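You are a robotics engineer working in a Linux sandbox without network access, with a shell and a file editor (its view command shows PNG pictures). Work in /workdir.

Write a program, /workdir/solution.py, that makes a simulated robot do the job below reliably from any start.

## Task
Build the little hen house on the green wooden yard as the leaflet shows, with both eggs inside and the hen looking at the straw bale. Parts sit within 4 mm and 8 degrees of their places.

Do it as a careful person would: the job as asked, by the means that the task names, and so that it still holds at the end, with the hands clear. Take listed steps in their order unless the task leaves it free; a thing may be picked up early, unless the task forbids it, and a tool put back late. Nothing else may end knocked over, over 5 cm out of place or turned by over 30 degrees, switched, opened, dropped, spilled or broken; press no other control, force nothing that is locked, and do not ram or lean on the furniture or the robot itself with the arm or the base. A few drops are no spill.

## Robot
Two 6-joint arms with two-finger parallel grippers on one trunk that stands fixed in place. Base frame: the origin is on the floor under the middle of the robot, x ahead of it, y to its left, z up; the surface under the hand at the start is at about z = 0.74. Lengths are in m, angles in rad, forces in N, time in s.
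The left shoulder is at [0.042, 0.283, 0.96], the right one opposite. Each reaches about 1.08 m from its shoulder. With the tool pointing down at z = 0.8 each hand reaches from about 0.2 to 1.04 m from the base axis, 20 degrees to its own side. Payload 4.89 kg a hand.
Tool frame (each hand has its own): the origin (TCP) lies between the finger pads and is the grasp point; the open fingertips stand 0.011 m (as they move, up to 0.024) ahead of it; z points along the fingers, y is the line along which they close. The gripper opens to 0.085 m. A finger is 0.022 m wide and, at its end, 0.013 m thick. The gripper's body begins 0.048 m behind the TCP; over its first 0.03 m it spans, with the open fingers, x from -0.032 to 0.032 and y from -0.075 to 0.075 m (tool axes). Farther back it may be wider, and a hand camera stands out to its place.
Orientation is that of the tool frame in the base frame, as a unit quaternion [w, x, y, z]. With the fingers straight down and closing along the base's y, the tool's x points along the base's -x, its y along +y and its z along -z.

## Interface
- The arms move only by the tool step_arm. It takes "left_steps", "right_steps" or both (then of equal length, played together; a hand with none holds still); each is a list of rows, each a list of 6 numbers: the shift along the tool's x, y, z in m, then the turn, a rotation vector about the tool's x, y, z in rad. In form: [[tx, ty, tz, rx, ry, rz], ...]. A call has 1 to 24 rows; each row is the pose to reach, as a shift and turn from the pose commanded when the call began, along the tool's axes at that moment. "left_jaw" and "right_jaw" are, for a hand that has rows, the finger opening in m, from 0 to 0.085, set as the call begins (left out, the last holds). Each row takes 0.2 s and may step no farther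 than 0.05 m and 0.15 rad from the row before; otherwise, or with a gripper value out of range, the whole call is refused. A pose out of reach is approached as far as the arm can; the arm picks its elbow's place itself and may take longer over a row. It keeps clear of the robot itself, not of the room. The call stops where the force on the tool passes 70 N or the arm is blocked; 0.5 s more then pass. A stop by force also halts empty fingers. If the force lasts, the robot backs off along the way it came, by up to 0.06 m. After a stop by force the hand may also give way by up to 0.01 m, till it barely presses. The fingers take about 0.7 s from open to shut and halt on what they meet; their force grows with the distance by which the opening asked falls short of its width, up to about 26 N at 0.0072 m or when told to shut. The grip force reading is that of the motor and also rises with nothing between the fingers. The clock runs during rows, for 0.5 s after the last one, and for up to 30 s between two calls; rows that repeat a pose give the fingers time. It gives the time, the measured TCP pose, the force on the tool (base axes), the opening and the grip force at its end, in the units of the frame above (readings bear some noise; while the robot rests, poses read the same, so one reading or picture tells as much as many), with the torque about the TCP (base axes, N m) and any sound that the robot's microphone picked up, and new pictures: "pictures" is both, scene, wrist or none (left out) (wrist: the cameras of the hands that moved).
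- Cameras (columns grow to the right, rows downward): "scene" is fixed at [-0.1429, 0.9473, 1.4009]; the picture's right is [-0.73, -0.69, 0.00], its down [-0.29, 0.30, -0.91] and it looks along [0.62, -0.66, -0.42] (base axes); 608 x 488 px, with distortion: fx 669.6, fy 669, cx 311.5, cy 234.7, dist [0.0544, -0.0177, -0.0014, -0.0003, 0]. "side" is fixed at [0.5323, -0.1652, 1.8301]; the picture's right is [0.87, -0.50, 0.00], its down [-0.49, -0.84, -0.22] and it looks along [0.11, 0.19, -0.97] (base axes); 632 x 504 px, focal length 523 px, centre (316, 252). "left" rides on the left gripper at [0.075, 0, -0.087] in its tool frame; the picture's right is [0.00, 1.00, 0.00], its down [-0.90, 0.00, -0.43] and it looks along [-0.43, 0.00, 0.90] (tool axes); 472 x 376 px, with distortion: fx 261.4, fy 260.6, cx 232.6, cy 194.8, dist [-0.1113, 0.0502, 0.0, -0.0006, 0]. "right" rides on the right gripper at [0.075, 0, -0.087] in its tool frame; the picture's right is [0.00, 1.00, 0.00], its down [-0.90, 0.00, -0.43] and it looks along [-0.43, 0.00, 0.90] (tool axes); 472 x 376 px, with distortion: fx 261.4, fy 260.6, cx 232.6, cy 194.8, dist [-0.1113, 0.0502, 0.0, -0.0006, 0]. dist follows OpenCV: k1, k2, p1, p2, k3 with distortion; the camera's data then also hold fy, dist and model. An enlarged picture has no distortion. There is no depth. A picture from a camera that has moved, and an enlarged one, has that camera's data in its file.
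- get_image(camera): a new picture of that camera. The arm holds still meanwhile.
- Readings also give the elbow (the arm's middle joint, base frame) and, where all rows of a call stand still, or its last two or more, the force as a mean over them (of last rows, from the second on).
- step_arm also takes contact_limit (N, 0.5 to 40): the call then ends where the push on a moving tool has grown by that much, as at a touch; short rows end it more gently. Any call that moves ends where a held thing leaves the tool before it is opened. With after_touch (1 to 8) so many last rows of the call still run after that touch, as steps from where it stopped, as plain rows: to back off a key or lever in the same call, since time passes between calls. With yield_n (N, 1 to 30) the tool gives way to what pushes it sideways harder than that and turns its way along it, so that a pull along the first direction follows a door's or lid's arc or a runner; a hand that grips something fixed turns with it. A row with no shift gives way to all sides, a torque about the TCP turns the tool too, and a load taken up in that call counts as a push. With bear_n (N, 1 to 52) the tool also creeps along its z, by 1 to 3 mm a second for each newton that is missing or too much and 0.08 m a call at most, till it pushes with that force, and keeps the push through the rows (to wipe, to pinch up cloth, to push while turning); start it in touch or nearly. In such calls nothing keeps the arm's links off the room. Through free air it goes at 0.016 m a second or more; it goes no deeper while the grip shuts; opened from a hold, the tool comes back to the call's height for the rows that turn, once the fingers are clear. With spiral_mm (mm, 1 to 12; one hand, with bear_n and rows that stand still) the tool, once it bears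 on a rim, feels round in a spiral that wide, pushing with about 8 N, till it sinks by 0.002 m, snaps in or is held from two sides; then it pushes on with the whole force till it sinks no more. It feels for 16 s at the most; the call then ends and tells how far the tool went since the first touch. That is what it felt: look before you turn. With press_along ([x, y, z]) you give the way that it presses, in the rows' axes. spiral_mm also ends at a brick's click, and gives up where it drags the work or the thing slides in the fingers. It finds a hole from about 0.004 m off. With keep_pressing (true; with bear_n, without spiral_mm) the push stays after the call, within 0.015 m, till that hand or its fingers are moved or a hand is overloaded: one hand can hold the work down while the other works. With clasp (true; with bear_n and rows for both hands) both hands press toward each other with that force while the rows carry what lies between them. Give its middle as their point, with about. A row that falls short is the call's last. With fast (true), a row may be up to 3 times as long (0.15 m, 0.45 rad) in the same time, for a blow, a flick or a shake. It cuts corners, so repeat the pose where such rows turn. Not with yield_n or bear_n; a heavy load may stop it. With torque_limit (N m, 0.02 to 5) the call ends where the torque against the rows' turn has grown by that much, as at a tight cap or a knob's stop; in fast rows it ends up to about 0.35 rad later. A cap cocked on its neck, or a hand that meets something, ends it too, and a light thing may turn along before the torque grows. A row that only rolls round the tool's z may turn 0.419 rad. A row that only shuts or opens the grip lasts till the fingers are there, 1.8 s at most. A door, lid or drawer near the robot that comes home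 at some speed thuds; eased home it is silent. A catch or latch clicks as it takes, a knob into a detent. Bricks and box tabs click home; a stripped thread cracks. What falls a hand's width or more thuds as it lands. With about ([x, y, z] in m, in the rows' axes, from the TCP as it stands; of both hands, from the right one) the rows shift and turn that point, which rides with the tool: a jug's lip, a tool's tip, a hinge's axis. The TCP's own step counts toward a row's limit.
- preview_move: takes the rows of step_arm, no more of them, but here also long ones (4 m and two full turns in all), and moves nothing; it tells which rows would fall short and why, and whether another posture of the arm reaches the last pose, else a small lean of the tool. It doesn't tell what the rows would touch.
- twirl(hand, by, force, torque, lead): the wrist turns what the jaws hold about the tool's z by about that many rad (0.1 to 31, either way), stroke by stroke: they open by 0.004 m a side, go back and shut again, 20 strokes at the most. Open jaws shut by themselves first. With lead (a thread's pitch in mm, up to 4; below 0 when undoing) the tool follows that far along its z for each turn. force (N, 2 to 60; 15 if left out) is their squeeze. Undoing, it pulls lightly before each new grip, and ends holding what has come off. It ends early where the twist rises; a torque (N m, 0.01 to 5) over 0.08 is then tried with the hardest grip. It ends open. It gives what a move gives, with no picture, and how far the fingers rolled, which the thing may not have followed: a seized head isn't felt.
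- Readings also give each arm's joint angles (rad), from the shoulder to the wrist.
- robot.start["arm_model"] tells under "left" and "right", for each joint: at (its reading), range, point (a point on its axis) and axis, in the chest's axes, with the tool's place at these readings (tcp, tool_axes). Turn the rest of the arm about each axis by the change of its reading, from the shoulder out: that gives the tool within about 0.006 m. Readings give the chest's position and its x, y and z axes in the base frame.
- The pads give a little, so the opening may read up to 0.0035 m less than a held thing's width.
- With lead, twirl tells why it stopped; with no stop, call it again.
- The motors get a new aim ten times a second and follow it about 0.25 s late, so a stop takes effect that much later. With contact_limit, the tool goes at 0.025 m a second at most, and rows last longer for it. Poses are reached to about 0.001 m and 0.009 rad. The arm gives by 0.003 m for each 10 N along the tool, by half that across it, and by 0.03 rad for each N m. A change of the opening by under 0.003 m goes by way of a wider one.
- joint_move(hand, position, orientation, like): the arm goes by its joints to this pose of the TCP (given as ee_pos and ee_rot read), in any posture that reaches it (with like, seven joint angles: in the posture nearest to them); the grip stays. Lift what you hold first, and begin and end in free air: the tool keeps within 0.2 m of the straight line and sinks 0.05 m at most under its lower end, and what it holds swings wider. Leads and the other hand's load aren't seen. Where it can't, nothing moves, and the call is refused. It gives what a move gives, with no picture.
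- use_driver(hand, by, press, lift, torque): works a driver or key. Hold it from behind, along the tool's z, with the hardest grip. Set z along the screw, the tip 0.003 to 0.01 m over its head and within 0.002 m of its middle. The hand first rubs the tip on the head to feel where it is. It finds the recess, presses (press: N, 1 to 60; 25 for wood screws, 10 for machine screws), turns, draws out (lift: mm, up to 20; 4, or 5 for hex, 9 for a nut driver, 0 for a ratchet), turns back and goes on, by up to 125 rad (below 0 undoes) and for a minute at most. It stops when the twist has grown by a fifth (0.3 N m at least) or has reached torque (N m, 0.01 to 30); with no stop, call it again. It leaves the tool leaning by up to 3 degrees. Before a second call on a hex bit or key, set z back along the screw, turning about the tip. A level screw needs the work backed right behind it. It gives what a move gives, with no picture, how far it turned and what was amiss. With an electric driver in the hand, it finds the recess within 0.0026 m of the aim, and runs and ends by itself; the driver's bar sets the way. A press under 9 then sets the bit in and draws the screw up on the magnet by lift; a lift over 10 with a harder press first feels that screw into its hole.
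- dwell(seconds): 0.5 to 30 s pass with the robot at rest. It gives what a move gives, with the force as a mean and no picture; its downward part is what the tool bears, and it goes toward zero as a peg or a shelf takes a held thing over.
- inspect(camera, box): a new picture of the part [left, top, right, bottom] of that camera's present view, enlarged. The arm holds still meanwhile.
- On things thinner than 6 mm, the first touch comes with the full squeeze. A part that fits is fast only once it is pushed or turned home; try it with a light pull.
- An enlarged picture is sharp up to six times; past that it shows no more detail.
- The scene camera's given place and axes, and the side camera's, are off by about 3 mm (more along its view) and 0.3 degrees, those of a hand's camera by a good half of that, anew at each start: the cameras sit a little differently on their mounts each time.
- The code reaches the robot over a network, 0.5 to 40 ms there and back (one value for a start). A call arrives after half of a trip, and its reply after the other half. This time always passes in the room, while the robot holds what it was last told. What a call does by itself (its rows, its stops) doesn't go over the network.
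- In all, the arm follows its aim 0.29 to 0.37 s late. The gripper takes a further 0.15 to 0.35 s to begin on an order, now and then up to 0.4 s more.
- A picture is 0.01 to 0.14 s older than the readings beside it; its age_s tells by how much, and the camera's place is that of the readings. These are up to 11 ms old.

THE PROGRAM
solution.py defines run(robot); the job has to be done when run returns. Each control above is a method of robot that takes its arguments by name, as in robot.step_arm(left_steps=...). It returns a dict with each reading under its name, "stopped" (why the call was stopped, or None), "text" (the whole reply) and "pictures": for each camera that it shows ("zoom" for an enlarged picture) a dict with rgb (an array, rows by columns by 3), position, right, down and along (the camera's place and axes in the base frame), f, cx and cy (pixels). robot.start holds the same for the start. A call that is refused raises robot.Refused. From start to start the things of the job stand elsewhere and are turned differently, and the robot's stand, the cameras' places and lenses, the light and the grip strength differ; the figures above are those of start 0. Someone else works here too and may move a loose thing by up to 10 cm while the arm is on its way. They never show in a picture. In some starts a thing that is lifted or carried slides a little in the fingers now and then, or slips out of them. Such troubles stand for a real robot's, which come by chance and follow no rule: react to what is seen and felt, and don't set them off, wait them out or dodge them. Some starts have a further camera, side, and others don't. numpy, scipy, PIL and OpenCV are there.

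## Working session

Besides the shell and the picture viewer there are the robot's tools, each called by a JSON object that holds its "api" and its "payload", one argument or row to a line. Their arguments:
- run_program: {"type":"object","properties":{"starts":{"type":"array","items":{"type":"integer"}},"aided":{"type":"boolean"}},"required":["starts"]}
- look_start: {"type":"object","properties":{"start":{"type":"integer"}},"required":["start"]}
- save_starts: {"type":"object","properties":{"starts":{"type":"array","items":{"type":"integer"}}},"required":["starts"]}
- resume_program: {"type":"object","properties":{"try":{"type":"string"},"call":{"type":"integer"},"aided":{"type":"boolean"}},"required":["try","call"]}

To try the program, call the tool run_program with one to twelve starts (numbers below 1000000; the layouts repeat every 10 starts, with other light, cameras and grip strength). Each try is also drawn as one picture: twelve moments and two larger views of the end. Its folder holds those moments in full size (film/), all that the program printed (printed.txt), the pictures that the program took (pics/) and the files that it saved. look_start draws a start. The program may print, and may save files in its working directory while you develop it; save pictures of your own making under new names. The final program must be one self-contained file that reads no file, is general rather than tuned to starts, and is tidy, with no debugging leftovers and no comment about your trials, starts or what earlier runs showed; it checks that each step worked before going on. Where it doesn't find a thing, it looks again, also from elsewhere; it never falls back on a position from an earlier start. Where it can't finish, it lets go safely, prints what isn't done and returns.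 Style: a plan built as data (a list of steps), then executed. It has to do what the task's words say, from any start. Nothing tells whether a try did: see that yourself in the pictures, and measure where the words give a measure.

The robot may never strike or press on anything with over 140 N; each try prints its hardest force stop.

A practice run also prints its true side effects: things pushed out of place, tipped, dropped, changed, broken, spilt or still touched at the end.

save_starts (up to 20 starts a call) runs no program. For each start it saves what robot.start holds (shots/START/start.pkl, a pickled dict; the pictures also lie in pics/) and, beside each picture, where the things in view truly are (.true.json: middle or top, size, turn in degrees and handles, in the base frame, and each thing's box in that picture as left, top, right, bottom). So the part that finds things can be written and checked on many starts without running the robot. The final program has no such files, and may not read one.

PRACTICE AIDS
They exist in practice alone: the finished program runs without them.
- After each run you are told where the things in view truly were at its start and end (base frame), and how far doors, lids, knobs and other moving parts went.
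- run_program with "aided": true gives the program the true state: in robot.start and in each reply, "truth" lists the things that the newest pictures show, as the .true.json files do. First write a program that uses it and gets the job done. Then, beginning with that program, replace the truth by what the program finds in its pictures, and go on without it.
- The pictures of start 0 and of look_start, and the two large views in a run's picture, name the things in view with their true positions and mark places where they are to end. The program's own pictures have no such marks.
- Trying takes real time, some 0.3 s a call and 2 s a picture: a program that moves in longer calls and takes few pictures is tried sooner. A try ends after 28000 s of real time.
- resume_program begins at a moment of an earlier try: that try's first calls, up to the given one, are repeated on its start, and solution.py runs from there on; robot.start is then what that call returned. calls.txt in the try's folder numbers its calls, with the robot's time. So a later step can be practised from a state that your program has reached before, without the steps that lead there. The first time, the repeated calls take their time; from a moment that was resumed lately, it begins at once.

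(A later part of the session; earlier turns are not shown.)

```bash
cd /workdir && cat src/50_grasps.py src/60_site.py
```

```text
# ---------------------------------------------------------------- grasps

BITES = np.array([2, 3, 4.5, 6, 8, 10, 13, 17, 22, 28, 36, 44]) * MM
SPREAD = 0.007      # how much wider than a part the fingers stand around it
STANDOFF = 0.06     # from how far back the hand comes in along its fingers
HOVER = 0.02        # how high over the rim of its place a part is held for measuring
ROOMY = 0.006       # more room than this around the hand is no better
CRAMP = 0.018       # divided by the room around the hand, this adds to a grasp's cost


@dataclass(eq=False)
class Grasp:
    """A tool pose in a part's frame, the width between the pads there, and how poor a hold it gives."""
    part: Part
    tool: np.ndarray
    width: float
    cost: float

    def fits(self):
        """Whether the hand gets there without touching the part."""
        stages = [(0, 2 * MM)] + [(back, SPREAD) for back in (0, 0.012, 0.025, 0.04)]
        hands = (hand_at(self.tool @ shift(z=-back), self.width + spread, PADDING // 2) for back, spread in stages)
        return all(gap(hand, [Thing(self.part, np.eye(4))], 0.6 * MM) > 0.5 * MM for hand in hands)


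def pinch_grasps(part, shape, axis, width, middle):
    """The grasps that close along an axis on a part, or on a piece of it, from where its faces meet the pads."""
    balance = np.average([solid.centre for solid in part.solids], 0, [solid.volume for solid in part.solids])
    steps, up = np.arange(-shape.radius, shape.radius, MM), unit(np.cross(axis, X if abs(axis @ X) < 0.9 else Y))
    origin = shape.centre + axis * (axis @ (middle - shape.centre))
    contact = origin + (steps[:, None, None] * up + steps[:, None] * np.cross(axis, up)).reshape(-1, 3)
    for side in (axis, -axis):
        contact = contact[shape.distance(contact + side * (width / 2 - 0.6 * MM)) < 0]
        contact = contact[shape.distance(contact + side * (width / 2 + 0.6 * MM)) > 0]
    for degrees in range(0, 360, 15):
        axes = turn(axis, degrees)[:3, :3] @ np.c_[np.cross(axis, up), axis, up]
        across, plane, deep = (contact @ axes).T
        for offset in (across.min() + across.max()) / 2 + np.arange(-6, 7) * max(4 * MM, part.radius / 7):
            strip = np.abs(across - offset) < 0.011
            if not strip.any() or not across.min() - 6 * MM < offset < across.max() + 6 * MM:
                continue
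            for tip in deep[strip].min() + BITES[BITES < np.ptp(deep[strip]) + 8 * MM]:
                touched = contact[strip & (deep < tip) & (deep > tip - 0.037)]
                if len(touched) >= 12:
                    lever, off_pad = touched.mean(0) - balance, abs((touched.mean(0) @ axes)[0] - offset)
                    cost = 300 / np.sqrt(len(touched)) * (1 + norm(lever) / 0.05)
                    cost += (0.6 * abs(lever @ np.cross(axis, Z)) + off_pad) / MM
                    tool = pose(axes @ (offset, plane[0], tip - tip_depth(width)), axes)
                    yield from (Grasp(part, tool @ roll, width, cost) for roll in about_z(2))


@functools.cache
def grasp_stock(part):
    """A part's grasps on flat faces, and those on its round solids."""
    flat = [pinch_grasps(part, part, axis, width * MM, np.array(middle) * MM) for axis, width, middle in part.pinches]
    rounds = [pinch_grasps(part, Shape(part.solids[index]), axis, width * MM, np.zeros(3)) for axis, width, index in part.rounds]
    return list(itertools.chain(*flat)), list(itertools.chain(*rounds))


def grasps(thing, whim=0):
    """The ways to hold a part; those on round solids are turned to close level, as the part lies.

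    Their costs are raised at random by up to a whim, so that a second try need not repeat the first."""
    flat, rounds = grasp_stock(thing.shape)
    up = thing.pose[2, :3]
    level = turn(Z, heading(up) + 90 if abs(up[2]) < 0.95 else -heading(thing.pose[:3, 0]))
    every = flat + [replace(grasp, tool=level @ grasp.tool) for grasp in rounds]
    return [replace(grasp, cost=grasp.cost + DICE.uniform(0, min(whim, 30))) for grasp in every] if whim else every


def grabs(thing):
    """Rough holds from above, on whatever lies between the pads, for a part that is too hemmed in for a proper grasp."""
    points, found = apply(thing.pose, thing.shape.wire), []
    for anchor, yaw, offset, bite in itertools.product(spread_out(points, 20), range(0, 180, 15), (-0.007, 0, 0.007), BITES[1:6:2]):
        tips = shift(*anchor) @ turn(Z, yaw) @ DOWN @ shift(offset, 0, bite)
        local = apply(inverse(tips), points)
        local = local[(np.abs(local[:, 0]) < 0.011) & (local[:, 2] < 0)]
        local = local[np.argsort(local[:, 1])]
        pieces = np.split(local, np.flatnonzero(np.diff(local[:, 1]) > 0.02) + 1)
        piece = min(pieces, key=lambda piece: np.abs(piece[:, 1]).min())
        low, high = piece[0, 1], piece[-1, 1]
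        one, other = (piece[np.abs(piece[:, 1] - side) < MM].mean(0) for side in (low, high))
        skew, margin = angle(unit(other - one), Y), min(-one[2], -other[2], 0.011 - abs(one[0]), 0.011 - abs(other[0]))
        if 2 * MM < high - low < OPEN - SPREAD and skew < 30 and margin > MM:
            tool = inverse(thing.pose) @ tips @ shift(0, (low + high) / 2, -tip_depth(high - low))
            cost = 1.5 * skew + 80 * MM / margin + 0.5 * norm(anchor - thing.centre) / MM
            found += [Grasp(thing.shape, tool @ roll, high - low, cost) for roll in about_z(2)]
    return found


def elbow_room(arm, tool, width, rise, scene, ease=1.0):
    """The room that an arm has at a grasp, on the way in along its fingers and rising by a height; 0 if out of reach."""
    stages = [(tool @ shift(z=-back), width + SPREAD) for back in (0, 0.015, 0.03, STANDOFF)]
    stages += [(shift(z=height) @ tool, width) for height in np.linspace(0, rise, int(rise / 0.015) + 2)]
    room = ROOMY
    for matrix, opening in stages:
        posture = arm.posture(matrix, opening, ease=ease)
        room = posture.room(scene, room) if posture else 0
        if room < 0.7 * MM * ease:
            return 0
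    return room


class Access:
    """What it costs an arm to hold a thing with each of some grasps, on the best of the thing's twins."""

    def __init__(self, arm, thing, choice, scene):
        self.arm, self.thing, self.grasps = arm, thing, choice
        self.others, self.rise = [other for other in scene if other is not thing], thing.shape.depth + HOVER
        self.tools = (thing.pose @ np.array(thing.shape.twins))[:, None] @ np.array([grasp.tool for grasp in choice])
        self.strains = np.maximum(strain(arm, self.tools), strain(arm, shift(z=self.rise) @ self.tools))
        self.least = self.strains.min(0) + CRAMP / ROOMY

    def best(self, index):
        """The cost and the twin for the grasp with this index; None if it can't be taken."""
        grasp, least, twin = self.grasps[index], np.inf, None
        for option in np.argsort(self.strains[:, index]):
            if self.strains[option, index] + CRAMP / ROOMY >= least - 1 or not grasp.fits:
                break
            room = elbow_room(self.arm, self.tools[option, index], grasp.width, self.rise, self.others)
            if room and self.strains[option, index] + CRAMP / room < least:
                least, twin = self.strains[option, index] + CRAMP / room, self.thing.shape.twins[option]
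        return None if twin is None else (least, twin)


@dataclass
class Pick:
    """An arm, a thing, and the grasp to take on one of its twins."""
    cost: float
    arm: Arm
    thing: Thing
    twin: np.ndarray
    grasp: Grasp

    @property
    def tool(self):
        return self.thing.pose @ self.twin @ self.grasp.tool


def best_picks(arms, things, scene, count, holds=grasps):
    """The best few unlike picks of the first of some things, with grasps that the arm can take on all of them."""
    every, found = holds(things[0]), []
    accesses = [[Access(arm, thing, every, scene) for thing in things] for arm in arms]
    bounds = np.array([[grasp.cost for grasp in every] + sum(access.least for access in row) for row in accesses])
    for which, index in zip(*np.unravel_index(np.argsort(bounds, axis=None)[:np.isfinite(bounds).sum()], bounds.shape)):
        arm, grasp = arms[which], every[index]
        if len(found) >= count and bounds[which, index] > found[count - 1].cost - 1:
            break
        if count > 1 and any(pick.arm is arm and np.abs(pick.grasp.tool - grasp.tool).max(0) @ (0, 1, 1, 70) < 0.5 for pick in found):
            continue
        results = list(itertools.takewhile(bool, (access.best(index) for access in accesses[which])))
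        if len(results) == len(things):
            found.append(Pick(grasp.cost + sum(cost for cost, _ in results), arm, things[0], results[0][1], grasp))
            found.sort(key=lambda pick: pick.cost)
    return found[:count]


def meeting(first, second, spots, scene):
    """A pose for a part, at one of the spots, where two arms can hold it; each is an (arm, tool on the part, width)."""
    rotations = Rotation.random(6000, random_state=DICE).as_matrix()
    poses = np.array([pose(spot, rotation) for spot, rotation in zip(itertools.cycle(spots), rotations)])
    costs = sum(np.maximum(strain(arm, poses @ tool), strain(arm, poses @ tool @ shift(z=-STANDOFF))) ** 2
                for arm, tool, _ in (first, second))
    for matrix in poses[np.argsort(costs)[:min(np.isfinite(costs).sum(), 150)]]:
        giving, taking = ([arm.posture(matrix @ tool @ shift(z=-back), width + SPREAD) for back in (0, STANDOFF)]
                          for arm, tool, width in (first, second))
        if (all(one.arm_room(other, 0.03) > 0.025 for one in giving for other in taking)
                and all(posture.room(scene, 0.03) > 0.025 for posture in giving + taking)):
            return matrix
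    return None


def relay(firsts, place, spots, scene):
    """A way from one of some picks to the place through the other hand: that pick, and the other hand's at their meeting."""
    seconds = {arm: best_picks([arm], [place], scene, 40) for arm in {first.arm.other for first in firsts}}
    pairs = [(first, second, twin) for first in firsts for second in seconds[first.arm.other] for twin in place.shape.twins]
    for first, second, twin in sorted(pairs, key=lambda pair: pair[0].cost + pair[1].cost):
        holds = [(pick.arm, turned @ pick.grasp.tool, pick.grasp.width) for pick, turned in ((first, first.twin), (second, twin))]
        giving, taking = ([hand_at(tool @ shift(z=-back), width + spread, padding)
                           for back, spread in ((0, 0), (0, SPREAD), (0.02, SPREAD), (0.04, SPREAD))]
                          for (_, tool, width), padding in zip(holds, (0, PADDING)))
        if all(gap(hand, giving, 4 * MM) > 3 * MM for hand in taking):
            matrix = meeting(*holds, spots, scene)
            if matrix is not None:
                return first, Pick(second.cost, second.arm, Thing(place.shape, matrix), twin, second.grasp)
    return None


# ---------------------------------------------------------------- knowing where things are

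# Places for the left hand's camera as x, y, z, yaw, pitch; the right hand mirrors them.
# The lookouts are in the base frame, the others in the yard's.
LOOKOUTS = [(0.48, 0.18, 1.2, 0, 38), (0.65, 0.4, 1.2, -70, 40), (0.4, 0.15, 1.3, 0, 25)]
AROUND_YARD = [(-0.11, 0, 0.27, 0, 23), (-0.075, -0.11, 0.26, 70, 33), (-0.075, 0.11, 0.26, -70, 33), (-0.24, 0, 0.23, 0, 50)]
OVER_TABLE = [(-0.08, 0.08, 0.33, 0, 55), (-0.15, 0.17, 0.33, 0, 25), (-0.15, 0.4, 0.33, 0, 25), (0, 0.44, 0.33, -15, 48),
              (0.15, 0.36, 0.33, 130, 25), (0.15, 0.12, 0.33, 130, 25)]
TABLE_MIDDLE, TABLE_EXTENT = (0.05, 0, TABLE_TOP * MM), (0.27, 0.55)
STEPS = {step.name: step for step in PLAN}


class Site:
    """What the robot knows of the table, and its ways of looking at it.

    A part is loose, built in (by its step's name), held by an arm, or lost; a lost one has poses where it may be.
    `unseen` names the steps whose parts were built in and can since be seen neither there nor elsewhere."""

    def __init__(self, robot):
        self.arms = Body(robot).arms
        self.yard, self.fixed, self.loose, self.built, self.lost, self.unseen = None, [], [], {}, [], set()

    @property
    def scene(self):
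        return self.fixed + self.loose + list(self.built.values())

    @property
    def sight(self):
        """All that may show in a picture."""
        return self.scene + [thing for arm in self.arms for thing in arm.now.load]

    def travel(self, arm, goal, jaw=None):
        """Takes a hand to a pose through the air; it feels its way on the last stretch, down among the things."""
        if jaw is not None:
            arm.jaw = jaw
        postures = way(arm, goal, self.scene)
        if postures is None:
            raise Trouble(f'the {arm.side} hand has no free way')
        tools = [posture.tool for posture in postures]
        aloft = max([1] + [index + 1 for index, posture in enumerate(postures) if posture.lowest > SKYLINE])
        if arm.follow(tools[:aloft], jaw=jaw, rest=1) or tools[aloft:] and arm.follow(tools[aloft:], contact_limit=15):
            if arm.held:
                arm.check_hold()
            raise Trouble(f'the {arm.side} arm was stopped on its way')

    def park(self, arm):
        """Takes a hand out of the way; one that holds a part stays low over the table, beside the yard."""
        goals = [parking(arm)]
        if arm.held:
            spots = apply(self.yard.pose, [(-0.05, y * arm.sign, 0) for y in (0.3, 0.24)])
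            goals = [shift(*(spot - arm.now.load[0].centre)[:2], SKYLINE + 0.03 - arm.now.lowest) @ arm.aim for spot in spots]
            goals = [goal for goal in goals if way(arm, goal, self.scene)]
        if goals and norm(arm.aim[:3, 3] - goals[0][:3, 3]) > 0.01:
            self.travel(arm, goals[0])

    def tour(self, frame, stations, points=None):
        """Pictures from each free hand at each of some stations."""
        views = []
        for arm in self.arms:
            self.park(arm.other)
            for x, y, z, yaw, pitch in () if arm.held else stations:
                goal = reachable(arm, frame @ camera_at(np.array([x, y * arm.sign, z]), yaw * arm.sign, pitch))
                if way(arm, goal, self.scene):
                    self.travel(arm, goal, OPEN)
                    views.append(arm.view(points))
        return views

    def watch(self, arm, things, eyes, busy=()):
        """Takes a hand to where it sees some things from a new side, clear of the postures that the other arm will take."""
        points = spread_out(np.vstack([apply(thing.pose, thing.shape.wire) for thing in things]), 60)
        distance = 0.17 + 0.6 * norm(np.ptp(points, axis=0))
        hands = [thing for posture in busy for thing in posture.things]
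        blockers = [thing for thing in self.scene if thing not in things] + [arm.other.now.hand] + arm.other.now.load
        for tool in viewpoints(arm, points, blockers, eyes, min(distance, 0.33)):
            there = arm.posture(tool, OPEN)
            if (there.room(self.scene + hands, 0.025) > 0.02
                    and all(there.arm_room(posture, 0.03) > 0.025 for posture in busy) and way(arm, tool, self.scene)):
                self.travel(arm, tool, OPEN)
                return True
        return False

    def look_around(self, things, count=3):
        """Pictures of some things from several sides, by the nearer hand."""
        arm = min(self.arms, key=lambda arm: norm(things[0].centre - arm.chain.base) + bool(arm.held))
        self.park(arm.other)
        views = []
        while len(views) < count and self.watch(arm, things, [view.eye for view in views]):
            views.append(arm.view(np.vstack([thing.corners for thing in things])))
        return views

    def spot_yard(self, yaws):
        """The yard as seen from afar."""
        for station in LOOKOUTS:
            views = self.tour(np.eye(4), [station])
            yard, seen = level_candidates(YARD, views, [], np.array([0.7, 0, 0.775]), (0.35, 0.5), yaws)[0]
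            if seen.share > 0.25:
                return yard
        raise Trouble("the yard isn't to be seen")

    def find_yard(self):
        """Finds the yard, then learns from it its exact pose, how the cameras sit on the hands and their colour casts."""
        yard = self.spot_yard(np.arange(0, 360, 3))
        views = self.tour(yard.pose, AROUND_YARD, yard.corners)
        mounts = [Unknown(np.eye(4), slack(2, 0.3), views=[view for view in views if view.camera == arm.side]) for arm in self.arms]
        before = [mount.views[0].pose for mount in mounts]
        fit([yard], views, [], [Unknown(yard.pose, slack((20, 20, 8), (0.01, 0.01, 2)), [yard])] + mounts, (6, 4, 2, 1, 0.5))
        if likeness(yard, views, []).share < 0.5:
            raise Trouble("the yard isn't where it seemed to be")
        for arm, mount, first in zip(self.arms, mounts, before):
            arm.mount, arm.gains = arm.mount @ inverse(first) @ mount.views[0].pose, white_balance(mount.views)
        self.yard, self.fixed = yard, [yard, Thing(BRACKETS, yard.pose), Thing(GROUND, yard.pose)]

    def follow_yard(self):
        """Looks whether the yard has been moved; if so, all that stands on its board is taken to have moved with it."""
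        riders = [thing for thing in self.scene if thing.shape is not LEAFLET]
        for from_afar in (False, True):
            if from_afar:
                twist = difference(self.spot_yard(heading(self.yard.pose[:3, 0]) + np.arange(-60, 60, 3)).pose, self.yard.pose)
                Unknown(shift(*self.yard.pose[:3, 3]), None, riders).advance(twist * (1, 1, 0, 0, 0, 1))
            views, unknown = self.look_around([self.yard]), Unknown(self.yard.pose, slack((3, 3, 0.3), (0.01, 0.01, 1.5)), riders)
            align(self.yard, views, self.sight, unknown)
            fit([self.yard], views, self.sight, [unknown], (1.5, 0.7))
            if likeness(self.yard, views, self.sight).share > 0.35:
                return
        raise Trouble("the yard isn't to be seen")

    def survey(self):
        """Looks over the table for the leaflet, the holders and all parts that aren't known yet."""
        frame = self.yard.pose @ shift(*DICE.normal(size=3) * (0.015, 0.015, 0))
        views, middle = self.tour(frame, OVER_TABLE), apply(self.yard.pose, TABLE_MIDDLE)
        yaw, holders = heading(self.yard.pose[:3, 0]), []
        for shape, centre, extent, yaws in (
                [(LEAFLET, apply(self.yard.pose, (0.27, 0, -0.026)), (0.15, 0.3), yaw + np.arange(-30, 30))]
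                + [(holder, middle + 0.025 * Z, TABLE_EXTENT, np.arange(-90, 90, 2)) for holder in SEATS]):
            if all(thing.shape is not shape for thing in self.fixed):
                thing, seen = level_candidates(shape, views, self.sight, centre, extent, yaws)[0]
                if seen.share > 0.32:
                    self.fixed.append(thing)
                    holders += [thing] * (shape in SEATS)
        for holder in holders:
            tall = [Thing(part, holder.pose @ seat) for part, seats in SEATS[holder.shape].items() for seat in seats]
            close = self.look_around([holder] + tall)
            measure(holder, close, self.sight, slack(1, (0.01, 0.01, 0.5)))
            self.loose += seated_parts(holder, close, self.sight, self.missing())
        for part in sorted(self.missing(), key=lambda part: -part.radius * (part.colour != WOOD)):
            self.find(part, views, middle, TABLE_EXTENT)

    def missing(self):
        """The parts of the plan that are nowhere to be had."""
        known = self.loose + list(self.built.values()) + [arm.held for arm in self.arms if arm.held]
        return list((Counter(step.part for step in PLAN) - Counter(thing.shape for thing in known)).elements())

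    def find(self, part, views, centre, extent, hints=()):
        """Seeks a part in pictures, and makes sure of each find from close by."""
        found = loose_candidates(part, views, self.sight, centre, extent)
        found += rated([Thing(part, hint) for hint in hints], views, self.sight, slack(3, 4))
        places = [shift(*thing.centre) for thing, seen in sorted(found, key=lambda pair: -pair[1].share) if seen.share > 0.1]
        for place in distinct(places, part.radius, 1, 3):
            near = [thing for thing, _ in found if norm(thing.centre - place[:3, 3]) < part.radius]
            close = self.look_around(near)
            below = np.r_[place[:2, 3], centre[2]]
            options = loose_candidates(part, close, self.sight, below, (part.radius + 0.03,) * 2)
            thing, seen = max(options + rated(near, close, self.sight, slack(2, 4)), key=lambda pair: pair[1].weight)
            if seen.share > 0.42 and gap(thing, self.loose + list(self.built.values()), MM) > -3 * MM:
                self.loose.append(thing)
                return True
        return False

    def lose(self, thing, *hints):
        """Notes that a part is no longer where it was known to be."""
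        self.loose = [other for other in self.loose if other is not thing]
        self.built = {name: other for name, other in self.built.items() if other is not thing}
        self.lost.append((thing, [thing.pose, *hints]))

    def find_lost(self):
        """Seeks each lost part near where it was last, then all over the table."""
        while self.lost:
            thing, hints = self.lost.pop()
            below = np.r_[thing.centre[:2], apply(self.yard.pose, TABLE_MIDDLE)[2]]
            self.find(thing.shape, self.look_around([Thing(PATCH, shift(*below))], 4), below, (0.2, 0.2), hints)
        if self.missing():
            self.survey()
        for step, thing in itertools.product(PLAN, list(self.loose)):
            if step.name not in self.built and thing.shape is step.part and self.sits(thing, step):
                self.loose.remove(thing)
                self.built[step.name] = thing

    def checked(self, thing, views):
        """A part measured anew, as it was if the pictures say little, or None if they show that it is gone."""
        again = Thing(thing.shape, thing.pose)
        seen = measure(again, views, [other for other in self.sight if other is not thing], slack(1.5, 2))
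        return None if seen.refutes else again if seen.weight > 40 else thing

    def review(self):
        """Looks at the house again, and from close by at any part in doubt. A part that has gone is sought."""
        steps = [step for step in PLAN if step.name in self.built and step.under not in self.built and step.name not in self.unseen]
        views = self.look_around([self.built[step.name] for step in steps]) if steps else []
        for step in reversed(steps):
            thing = self.built[step.name]
            again = self.checked(thing, views)
            if not again or not self.sits(again, step):
                again = self.checked(thing, self.look_around([thing]))
            if again:
                thing.pose = again.pose
                if not self.sits(thing, step):
                    self.loose.append(self.built.pop(step.name))
                continue
            self.lose(thing)
            self.find_lost()
            if step.part in self.missing() and step.name not in self.built:
                self.built[step.name] = thing
                self.unseen.add(step.name)

    def sits(self, thing, step):
        """Whether a part is in its step's place. Its pose becomes that of the twin which is turned like the place."""
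        place = self.yard.pose @ step.place
        thing.pose = min((thing.pose @ twin for twin in thing.shape.twins), key=lambda matrix: turn_between(matrix, place))
        turned = angle(thing.pose[:3, 2], Z) / 2 if step.part is EGG else turn_between(thing.pose, place)
        return norm(thing.centre - apply(place, step.part.centre)) < 3 * MM and turned < 6

    def place(self, step):
        """Where a step's part has to go, given how the parts that receive it really stand."""
        planned, actual = [], []
        for name in step.on:
            corners = self.built[name].shape.corners
            top = corners[corners[:, 2] > corners[:, 2].max() - 12 * MM]
            planned += list(apply(self.yard.pose @ STEPS[name].place, top))
            actual += list(apply(self.built[name].pose, top))
        if not planned:
            return self.yard.pose @ step.place
        before, after = np.mean(planned, 0), np.mean(actual, 0)
        yaw = np.cross(planned - before, actual - after)[:, 2].sum() / ((planned - before)[:, :2] ** 2).sum()
        return shift(*after) @ turn(Z, yaw / DEG) @ shift(*-before) @ self.yard.pose @ step.place
```

```bash
cd /workdir && cat src/70_main.py dev/debug.py
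```

```text
# ---------------------------------------------------------------- building

class Builder(Site):
    """Carries out the steps."""

    def __init__(self, robot):
        super().__init__(robot)
        self.sources, self.troubles, self.misses = {}, Counter(), Counter()

    def meeting_spots(self):
        return apply(self.yard.pose, list(itertools.product((-0.1, 0), (-0.2, 0, 0.2), (0.25,))))

    def fetch(self, step):
        """Gets a part for a step into a hand, and tells which arm has it."""
        place = Thing(step.part, self.place(step))
        things = sorted((thing for thing in self.loose if thing.shape is step.part),
                        key=lambda thing: angle(thing.pose[:3, 2], Z) // 20 + norm(thing.centre - place.centre))
        if not things:
            raise Trouble(f"the {step.part.name} isn't to be seen")
        holds = functools.partial(grasps, whim=10 * self.troubles[step])
        for thing in things:
            for pick in best_picks(self.arms, [thing, place], self.scene, 1, holds):
                return self.pick_up(pick)
        for thing in things:
            firsts = [pick for pick in best_picks(self.arms, [thing], self.scene, 8, holds) if pick.grasp.cost < 100]
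            if passing := relay(firsts, place, self.meeting_spots(), self.scene):
                return self.pick_up(passing[0])
        for thing in things:
            if options := best_picks(self.arms, [thing], self.scene, 3, grabs):
                self.put_aside(self.pick_up(options[DICE.integers(len(options))], play=0.02))
                raise Trouble(f'the {step.part.name} was hemmed in')
        raise Trouble(f'no hand can get at the {step.part.name}')

    def pick_up(self, pick, play=2.5 * MM):
        """Takes a loose part and lifts it clear."""
        arm, thing = pick.arm, pick.thing
        self.park(arm.other)
        self.travel(arm, pick.tool @ shift(z=-STANDOFF), pick.grasp.width + SPREAD)
        before = thing.pose
        if measure(thing, [arm.view(thing.corners)], self.scene, slack((2, 2, 0.7), (1.2, 1.2, 3))).share < 0.3:
            self.lose(thing, before)
            raise Trouble(f"the {thing.shape.name} isn't where it was")
        self.loose.remove(thing)
        try:
            self.grip(pick, play)
        except Trouble:
            self.lose(thing)
            raise
        self.sources[arm] = thing.pose
        if arm.slide(shift(z=thing.shape.depth + HOVER) @ arm.aim, pace=0.005, contact_limit=20):
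            arm.check_hold()
            raise Trouble(f"the {thing.shape.name} didn't come up freely")
        return arm

    def grip(self, pick, play, obstacles=()):
        """Goes in along the fingers and shuts them on a part; where that fails the hand comes back empty."""
        arm, width, name = pick.arm, pick.grasp.width, pick.thing.shape.name
        if not elbow_room(arm, pick.tool, width, 0, self.scene + list(obstacles), ease=0):
            raise Trouble(f'there is no room at the {name}')
        arm.settle(pick.tool @ shift(z=-STANDOFF), 1.2 * MM)
        arm.slide(arm.aim @ shift(z=STANDOFF), pace=0.004, contact_limit=4)
        if norm(difference(pick.tool, arm.tool)[:3]) < 3 * MM:
            arm.settle(pick.tool, 0.7 * MM)
            arm.set_jaw(0)
            if arm.width > 1.5 * MM and abs(arm.width - width) < play:
                arm.held = Thing(pick.thing.shape, inverse(pick.twin @ pick.grasp.tool))
                return
        self.withdraw(arm, max(width, arm.width) + SPREAD)
        raise Trouble(f'the fingers missed the {name}')

    def withdraw(self, arm, opening):
        """Opens the fingers and backs out along them."""
        arm.held = None
        arm.set_jaw(opening)
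        arm.slide(arm.aim @ shift(z=-STANDOFF), pace=0.008, rest=2)

    def gauge(self, arm, supports=(), busy=(), wary=False):
        """Measures how a part lies in the fingers, with the other hand watching, and how its supports stand.

        Tells how far the part was from where it was thought to be."""
        thing, watcher = arm.now.load[0], arm.other
        below = Thing(thing.shape, shift(z=-HOVER) @ thing.pose)
        points = np.vstack([thing.corners, below.corners])
        views = [arm.view(points)]
        if self.watch(watcher, [thing, below], [views[0].eye], [arm.now, *busy]):
            views = [arm.view(points), watcher.view(points)]
        held, swivel = thing.pose, 4 if thing.shape.rounds else 1
        for size in (1, 3, 6):
            thing.pose = held
            leeway = slack(size * np.array([1.5, 0.5, 1.5]), size * np.array([swivel, 2, swivel]))
            if measure(thing, views, self.scene, leeway, arm.tool[:3, :3]).share > 0.42:
                break
        else:
            self.put_aside(arm)
            raise Trouble(f'the {thing.shape.name} has shifted far in the fingers')
        unknowns = [Unknown(pose(other.centre), slack(0.6, 0.8), [other]) for other in (thing, *supports)]
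        unknowns += [Unknown(np.eye(4), slack(0.15, 0.03), views=[view]) for view in views]
        fit([thing, self.yard, *supports], views, self.scene + [thing], unknowns, (1, 0.5))
        arm.held.pose = inverse(arm.tool) @ thing.pose
        if wary and any(likeness(other, views, self.scene + [thing]).refutes for other in (self.yard, *supports)):
            raise Trouble(f'the place for the {thing.shape.name} has moved')
        return norm(thing.corners - apply(held, thing.shape.corners)).max()

    def placing(self, arm, step):
        """The best tool pose that brings the held part into its place; None if there is no room for any."""
        costs = []
        for twin in step.part.twins:
            tool = self.place(step) @ twin @ inverse(arm.held.pose)
            room = elbow_room(arm, shift(z=2 * MM) @ tool, arm.width, step.part.depth + HOVER, self.scene, ease=0.3)
            if room and angle(tool[:3, 2], -Z) < 92:
                costs.append((min(strain(arm, tool), 90) + CRAMP / room + 0.1 * turn_between(tool, arm.aim), tool))
        return min(costs, key=lambda pair: pair[0], default=(0, None))[1]

    def hand_over(self, giver, step):
        """Passes the held part to the other hand, in a grasp that suits its place."""
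        part, grasp = step.part, Grasp(step.part, inverse(giver.held.pose), giver.width, 0)
        first = Pick(0, giver, giver.now.load[0], np.eye(4), grasp)
        passing = relay([first], Thing(part, self.place(step)), self.meeting_spots(), self.scene)
        if passing is None:
            self.put_aside(giver)
            raise Trouble(f"the {part.name} can't be put in as it is held")
        second, taker = passing[1], giver.other
        self.park(taker)
        self.travel(giver, second.thing.pose @ grasp.tool)
        self.gauge(giver)
        second.thing.pose = giver.tool @ giver.held.pose
        self.travel(taker, second.tool @ shift(z=-STANDOFF), second.grasp.width + SPREAD)
        if measure(second.thing, [arm.view(second.thing.corners) for arm in self.arms], self.scene, slack(1.5, 3)).share < 0.3:
            raise Trouble(f'the {part.name} has shifted in the fingers')
        self.grip(second, 2.5 * MM, [giver.now.hand])
        self.sources[taker] = self.sources[giver]
        self.withdraw(giver, giver.width + SPREAD)
        self.park(giver)
        return taker

    def insert(self, arm, tool):
        """Feels the held part into its place, where the tool has the given pose; it comes back up if the part won't go in."""
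        depth, corners = arm.held.shape.depth, apply(tool, arm.held.corners)
        tip = apply(inverse(tool), np.r_[apply(tool, arm.held.centre)[:2], corners[:, 2].min()])

        def height():
            return apply(arm.tool, tip)[2] - apply(tool, tip)[2]

        def lower(distance, pace, force):
            touched = arm.slide(shift(z=-distance) @ arm.aim, pace, contact_limit=force)
            arm.check_hold()
            return touched

        ready = shift(z=depth + 2.5 * MM) @ tool
        arm.settle(shift(z=depth + HOVER) @ tool, 1 * MM, tip)
        blocked = lower(HOVER - 2.5 * MM, 3 * MM, 3) and height() > depth + 4 * MM
        for feel in () if blocked else (False, False, True):
            arm.settle(ready, 0.3 * MM, tip)
            lower(6 * MM, 1.2 * MM, 3)
            if feel and height() > depth - 2 * MM:
                arm.follow([arm.aim] * 3, bear_n=5, spiral_mm=2, press_along=(-arm.aim[2, :3]).tolist())
            if height() < depth - 2 * MM:
                for force in (6, 12):
                    lower(max(height() - 4 * MM, 0), 4 * MM, force)
                    lower(min(height(), 6 * MM) + 1.5 * MM, 1.5 * MM, force)
                    if height() < 1.2 * MM:
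                        return True
                if height() < min(3 * MM, depth / 3):
                    return True
                break
            arm.slide(shift(z=ready[2, 3] - arm.tool[2, 3]) @ arm.aim)
        arm.slide(shift(z=depth + HOVER - height()) @ arm.aim, pace=0.005, rest=2)
        return False

    def build(self, step):
        """Puts a step's part into its place, lets go and checks it there."""
        arm = next((arm for arm in self.arms if arm.held), None) or self.fetch(step)
        if arm.held.shape is not step.part:
            self.put_aside(arm)
            raise Trouble(f'the {step.name} has to go in first')
        rise = shift(z=step.part.depth + HOVER)
        for _ in range(7):
            tool = self.placing(arm, step)
            if tool is None:
                arm = self.hand_over(arm, step)
                continue
            if norm(difference(rise @ tool, arm.tool)) > 0.3:
                self.park(arm.other)
            self.travel(arm, rise @ tool)
            busy = [arm.posture(matrix, arm.width + SPREAD, ease=0) for matrix in (tool, tool @ shift(z=-STANDOFF))]
            if self.gauge(arm, [self.built[name] for name in step.on], list(filter(None, busy)), not self.troubles[step]) > 4 * MM:
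                continue
            tool = self.placing(arm, step)
            if tool is not None and norm(difference(rise @ tool, arm.tool)) < 0.15:
                if self.insert(arm, tool):
                    return self.leave(arm, step)
                self.misses[step] += 1
                if self.misses[step] % 3:
                    raise Trouble(f"the {step.name} didn't go in")
                break
        self.put_aside(arm)
        raise Trouble(f"the {step.name} won't go in")

    def leave(self, arm, step):
        """Lets go of a part in its place and looks whether it sits there."""
        thing = arm.now.load[0]
        self.withdraw(arm, arm.width + SPREAD)
        self.loose.append(thing)
        seen = measure(thing, [hand.view(thing.corners) for hand in self.arms], self.scene, slack(1, 1.5))
        if seen.share < 0.35 or not self.sits(thing, step):
            seen = measure(thing, self.look_around([thing]), self.scene, slack(2, 4))
        if seen.share < 0.3:
            self.lose(thing)
        elif self.sits(thing, step):
            self.loose.remove(thing)
            self.built[step.name] = thing
            return
        raise Trouble(f"the {step.name} doesn't sit in its place")

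    def put_aside(self, arm):
        """Sets the held part down on the nearest open spot, where it will be looked at afresh."""
        thing, things = arm.now.load[0], [other for other in self.scene if other.shape is not GROUND]
        spots = apply(self.yard.pose, [(x * MM, y * MM, BOARD_TOP * MM) for x in range(-110, 130, 20) for y in range(-360, 370, 20)])
        room = np.min([other.shape.distance(apply(inverse(other.pose), spots)) for other in things], axis=0)
        wanted = thing.shape.radius + 0.04
        for spot in spots[np.argsort(10 * np.maximum(wanted - room, 0) + norm(spots - thing.centre))[:60]]:
            above = shift(*spot - np.r_[thing.centre[:2], arm.now.lowest - 0.03]) @ arm.aim
            self.park(arm.other)
            if arm.posture(shift(z=-0.03) @ above, arm.width) and way(arm, above, self.scene):
                self.travel(arm, above)
                arm.slide(shift(z=-0.045) @ arm.aim, pace=0.003, contact_limit=3)
                self.lose(arm.now.load[0])
                return self.withdraw(arm, arm.width + 2 * SPREAD)

    def recover(self):
        """After trouble: finds out what the hands still hold, what still stands, and where lost parts lie."""
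        for arm in self.arms:
            if arm.held:
                thing = arm.now.load[0]
                arm.set_jaw(0)
                if arm.width < 1.5 * MM:
                    self.lose(thing, self.sources[arm])
                    arm.held = None
            arm.get_clear(self.scene)
        if self.yard is None:
            self.find_yard()
        else:
            self.follow_yard()
        self.find_lost()
        self.review()

    def work(self):
        """Goes through the plan; a step whose part has come out of its place is done again."""
        settled = False
        while max(self.troubles.values(), default=0) < 10:
            step = next((step for step in PLAN if step.name not in self.built), None)
            try:
                if not settled:
                    self.recover()
                    settled = True
                elif step:
                    self.build(step)
                else:
                    self.review()
                    if len(self.built) == len(PLAN):
                        return
                    raise Trouble('a part has left its place')
            except Trouble as trouble:
                print(f'{step.name if step else "last look"}: {trouble}')
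                self.troubles[step] += 1
                settled = False

    def finish(self):
        """Lets go of whatever is still held, takes the hands away and says what isn't done."""
        for arm in self.arms:
            for action in [self.put_aside] * bool(arm.held) + [self.park]:
                with contextlib.suppress(Trouble):
                    action(arm)
        left = [step.name for step in PLAN if step.name not in self.built]
        print(f'Not done: {", ".join(left)}.' if left else 'All parts have been put in.')
        if self.unseen:
            print(f'No longer to be seen: {", ".join(sorted(self.unseen))}.')


def run(robot):
    cv2.setNumThreads(1)
    builder = Builder(robot)
    builder.work()
    builder.finish()


# ======== DEV ONLY: logging ========
import time, pickle, os, traceback
np.set_printoptions(precision=2, suppress=True, linewidth=200)
_T0 = time.time(); _LOG = open('log.txt', 'w', buffering=1); _N = [0]; _B = [None]; _D = [0]
os.makedirs('ov', exist_ok=True)
def _nm(s): return getattr(s, 'name', None) or ([k for k, v in globals().items() if v is s] + ['?'])[0]
def _log(*a):
    b = _B[0]
    _LOG.write('%4.0f/%4.0f ' % (b.arms[0].body.reply['clock'] if b else 0, time.process_time()) + ' ' * _D[0] + ' '.join(str(x) for x in a) + '\n')
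def _rel(m):
    b = _B[0]; m = inverse(b.yard.pose) @ m if b and b.yard else m
    return '%s tilt %.1f yaw %.1f' % ((m[:3, 3] / MM).round(1), angle(m[:3, 2], Z), heading(m[:3, 0]))
def _overlay(view, things, scene):
    im = (np.clip(view.rgb, 0, 1) * 255).astype(np.uint8)
    for t in things:
        for p in view.project(outline(t, view, list(scene) + list(things), 350)[0]):
            cv2.circle(im, tuple(np.round(p * 8).astype(int)), 5, (255, 0, 0) if t.shape.colour not in (ORANGE, PINK) else (0, 255, 255), -1, cv2.LINE_AA, 3)
    return im
def _save(tag, things, views, scene):
    if not views: return ''
    _N[0] += 1; name = 'ov/%03d_%s' % (_N[0], tag.replace(' ', '_'))
    ims = [_overlay(v, things, scene) for v in views[:12]]; cols = min(4, len(ims)); h, w = ims[0].shape[:2]
    W = np.zeros((h * ((len(ims) + cols - 1) // cols), w * cols, 3), np.uint8)
    for k, i in enumerate(ims): W[k // cols * h:k // cols * h + h, k % cols * w:k % cols * w + w] = i[:h, :w]
    cv2.imwrite(name + '.jpg', W[..., ::-1], [cv2.IMWRITE_JPEG_QUALITY, 88])
    pack = lambda ts: [([k for k, v in globals().items() if v is t.shape and k.isupper()] + [None])[0] for t in ts]
    pickle.dump(dict(things=list(zip(pack(things), [t.pose for t in things])), scene=list(zip(pack(scene), [t.pose for t in scene])),
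        views=[dict(png=cv2.imencode('.webp', (np.clip(v.rgb, 0, 1) * 255 + .5).astype(np.uint8), [cv2.IMWRITE_WEBP_QUALITY, 97])[1], pose=v.pose, f=v.f, middle=v.middle, camera=v.camera,
                    hands=[(round(2000 * h.shape.solids[1].low[1]), h.pose) for h in v.hands]) for v in views]), open(name + '.pkl', 'wb'))
    return name
_inside = [0]; _measure, _rated, _fit = measure, rated, fit
def measure(thing, views, scene, leeway, axes=np.eye(3)):
    before = Thing(thing.shape, thing.pose); _inside[0] += 1
    r = _measure(thing, views, scene, leeway, axes); _inside[0] -= 1
    if not _inside[0]:
        _log('measure', _nm(thing.shape), 'share %.2f w %.0f' % (r.share, r.weight), 'moved', (thing.centre - before.centre) @ axes / MM, difference(thing.pose, before.pose)[3:] @ axes / DEG, _rel(thing.pose), _save(_nm(thing.shape), [thing], views, scene))
    return r
def rated(things, views, scene, leeway):
    _inside[0] += 1; r = _rated(things, views, scene, leeway); _inside[0] -= 1
    if r: _log('rated', [(_nm(t.shape)[:4], round(l.weight), round(float(l.share), 2)) for t, l in r[:5]], _rel(r[0][0].pose), _save('r_' + _nm(r[0][0].shape), [r[0][0]], views, scene) if len(set(t.shape for t in things)) == 1 and things[0].shape not in (POST,) else '')
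    return r
def fit(things, views, scene, unknowns, searches):
    _fit(things, views, scene, unknowns, searches)
    if not _inside[0]: _log('fit', *[np.r_[u.twist[:3] / MM, u.twist[3:] / DEG] for u in unknowns], _save('fit', things, views, scene))
_likeness = likeness
def likeness(thing, views, scene):
    r = _likeness(thing, views, scene)
    if not _inside[0]: _log('like', _nm(thing.shape), '%.2f %.0f' % (r.share, r.weight))
    return r
def _wrap(cls, name, show=lambda *a, **k: '', after=None):
    f = getattr(cls, name)
    def g(self, *a, **k):
        _log(name, show(self, *a, **k)); _D[0] += 1
        try: r = f(self, *a, **k)
        except Trouble as t: _log('TROUBLE', t); raise
        finally: _D[0] -= 1
        if after: _log(name, '->', after(self, r))
        return r
    setattr(cls, name, g)
def _tell(t): return 'lean %.0f>%.0f cam %.0f' % (angle(t[:3, 2], -Z), heading(t[:3, 2]), heading(t[:3, 0]))
for _n in ('find_yard', 'follow_yard', 'recover', 'find_lost', 'review', 'hand_over', 'put_aside', 'finish'): _wrap(Builder, _n)
_wrap(Builder, 'survey', after=lambda s, r: [(_nm(t.shape), _rel(t.pose)) for t in s.fixed[3:]] + [t.shape.name[:4] for t in s.loose])
_wrap(Builder, 'find', lambda s, p, *a: p.name, lambda s, r: r)
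_wrap(Builder, 'build', lambda s, step: '======== ' + step.name + ' call %d' % _CALLS[0])
_wrap(Builder, 'pick_up', lambda s, p, **k: '%s cost %.0f(%.0f) w %.0f tip %s %s' % (p.arm.side, p.cost, p.grasp.cost, p.grasp.width / MM, (apply(p.grasp.tool, (0, 0, tip_depth(p.grasp.width))) / MM).round(), _tell(p.tool)), lambda s, r: 'width %.1f' % (r.width / MM))
_wrap(Builder, 'insert', lambda s, a, t: _tell(t), lambda s, r: r)
_CALLS = [0]; _follow = Arm.follow
def _f(self, poses, jaw=None, rest=0, **o):
    z0 = self.tool; r = _follow(self, poses, jaw, rest, **o); rep = self.body.reply
    if r or (self.held and o):
        _log('move', self.side[0], {k: v for k, v in o.items() if k != 'press_along'}, 'tip' if self.held else 'tool', _rel(self.tool @ self.held.pose if self.held else self.tool), 'F', rep[self.side + '_ft_force'], 'w %.1f' % (self.width / MM), (rep['stopped'] or '').split('): ', 1)[-1].replace("the force on the tool changed by as much as was asked; the commanded pose now lies on the row's line, as far along as the tool got", 'CONTACT'))
    if 'out of reach' in rep['text'] or 'sound' in rep['text'] or 'heard' in rep['text']: _log('TEXT', [l for l in rep['text'].split('\n') if ': [' not in l and not l.startswith(('clock', 'left_', 'right_'))])
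    return r
Arm.follow = _f
class _Counting:
    def __init__(self, robot): self.r = robot; self.start = robot.start; self.Refused = robot.Refused
    def __getattr__(self, n):
        def g(**k): _CALLS[0] += 1; return getattr(self.r, n)(**k)
        return g
_key = lambda t: (next(k for k, v in globals().items() if v is t.shape and k.isupper()), t.pose)
_build = Builder.build
def _b(self, step):
    pickle.dump(dict(fixed=[_key(t) for t in self.fixed], loose=[_key(t) for t in self.loose], built={n: _key(t) for n, t in self.built.items()}, clock=self.arms[0].body.reply['clock'],
        arms=[(a.aim, a.jaw, a.mount, a.gains, _key(a.held) if a.held else None, self.sources.get(a)) for a in self.arms]), open('state_%04d.pkl' % _CALLS[0], 'wb'))
    return _build(self, step)
Builder.build = _b
def _restore(robot, folder):
    import glob
    first = pickle.load(open(folder + '/start.pkl', 'rb')); now = robot.start
    f = min(glob.glob(folder + '/state_*.pkl'), key=lambda f: abs(pickle.load(open(f, 'rb'))['clock'] - now['clock'])); s = pickle.load(open(f, 'rb'))
    c = _Counting(robot); c.start = first; b = Builder(c); mk = lambda k: Thing(globals()[k[0]], k[1])
    if 'left_ee_pos' not in now: now = robot.dwell(seconds=0.5); _CALLS[0] += 1
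    b.arms[0].body.reply = now; _CALLS[0] += int(f[-8:-4]); pickle.dump(first, open('start.pkl', 'wb'))
    b.fixed, b.loose, b.built = [mk(k) for k in s['fixed']], [mk(k) for k in s['loose']], {n: mk(k) for n, k in s['built'].items()}; b.yard = b.fixed[0]
    for a, (aim, jaw, mount, gains, held, src) in zip(b.arms, s['arms']): a.aim, a.jaw, a.mount, a.gains, a.held, b.sources[a] = aim, jaw, mount, gains, mk(held) if held else None, src
    return b
def run(robot):
    cv2.setNumThreads(1)
    if 'RESUME' in globals(): b = _B[0] = _restore(robot, RESUME); b.recover = lambda: delattr(b, 'recover')
    else: pickle.dump(dict(robot.start), open('start.pkl', 'wb')); b = _B[0] = Builder(_Counting(robot))
    try:
        (EXPERIMENT(b) if 'EXPERIMENT' in globals() else b.work()); b.finish()
    except Exception: _log(traceback.format_exc()); raise
    finally:
        for n, t in b.built.items(): _log('END', n, (t.centre - apply(b.yard.pose @ STEPS[n].place, t.shape.centre)) / MM, '%.1f' % turn_between(t.pose, b.yard.pose @ STEPS[n].place))
        _log('yard', b.yard.pose[:3, 3] / MM if b.yard else None, 'real %.0f' % (time.time() - _T0), 'calls', _CALLS[0])
```

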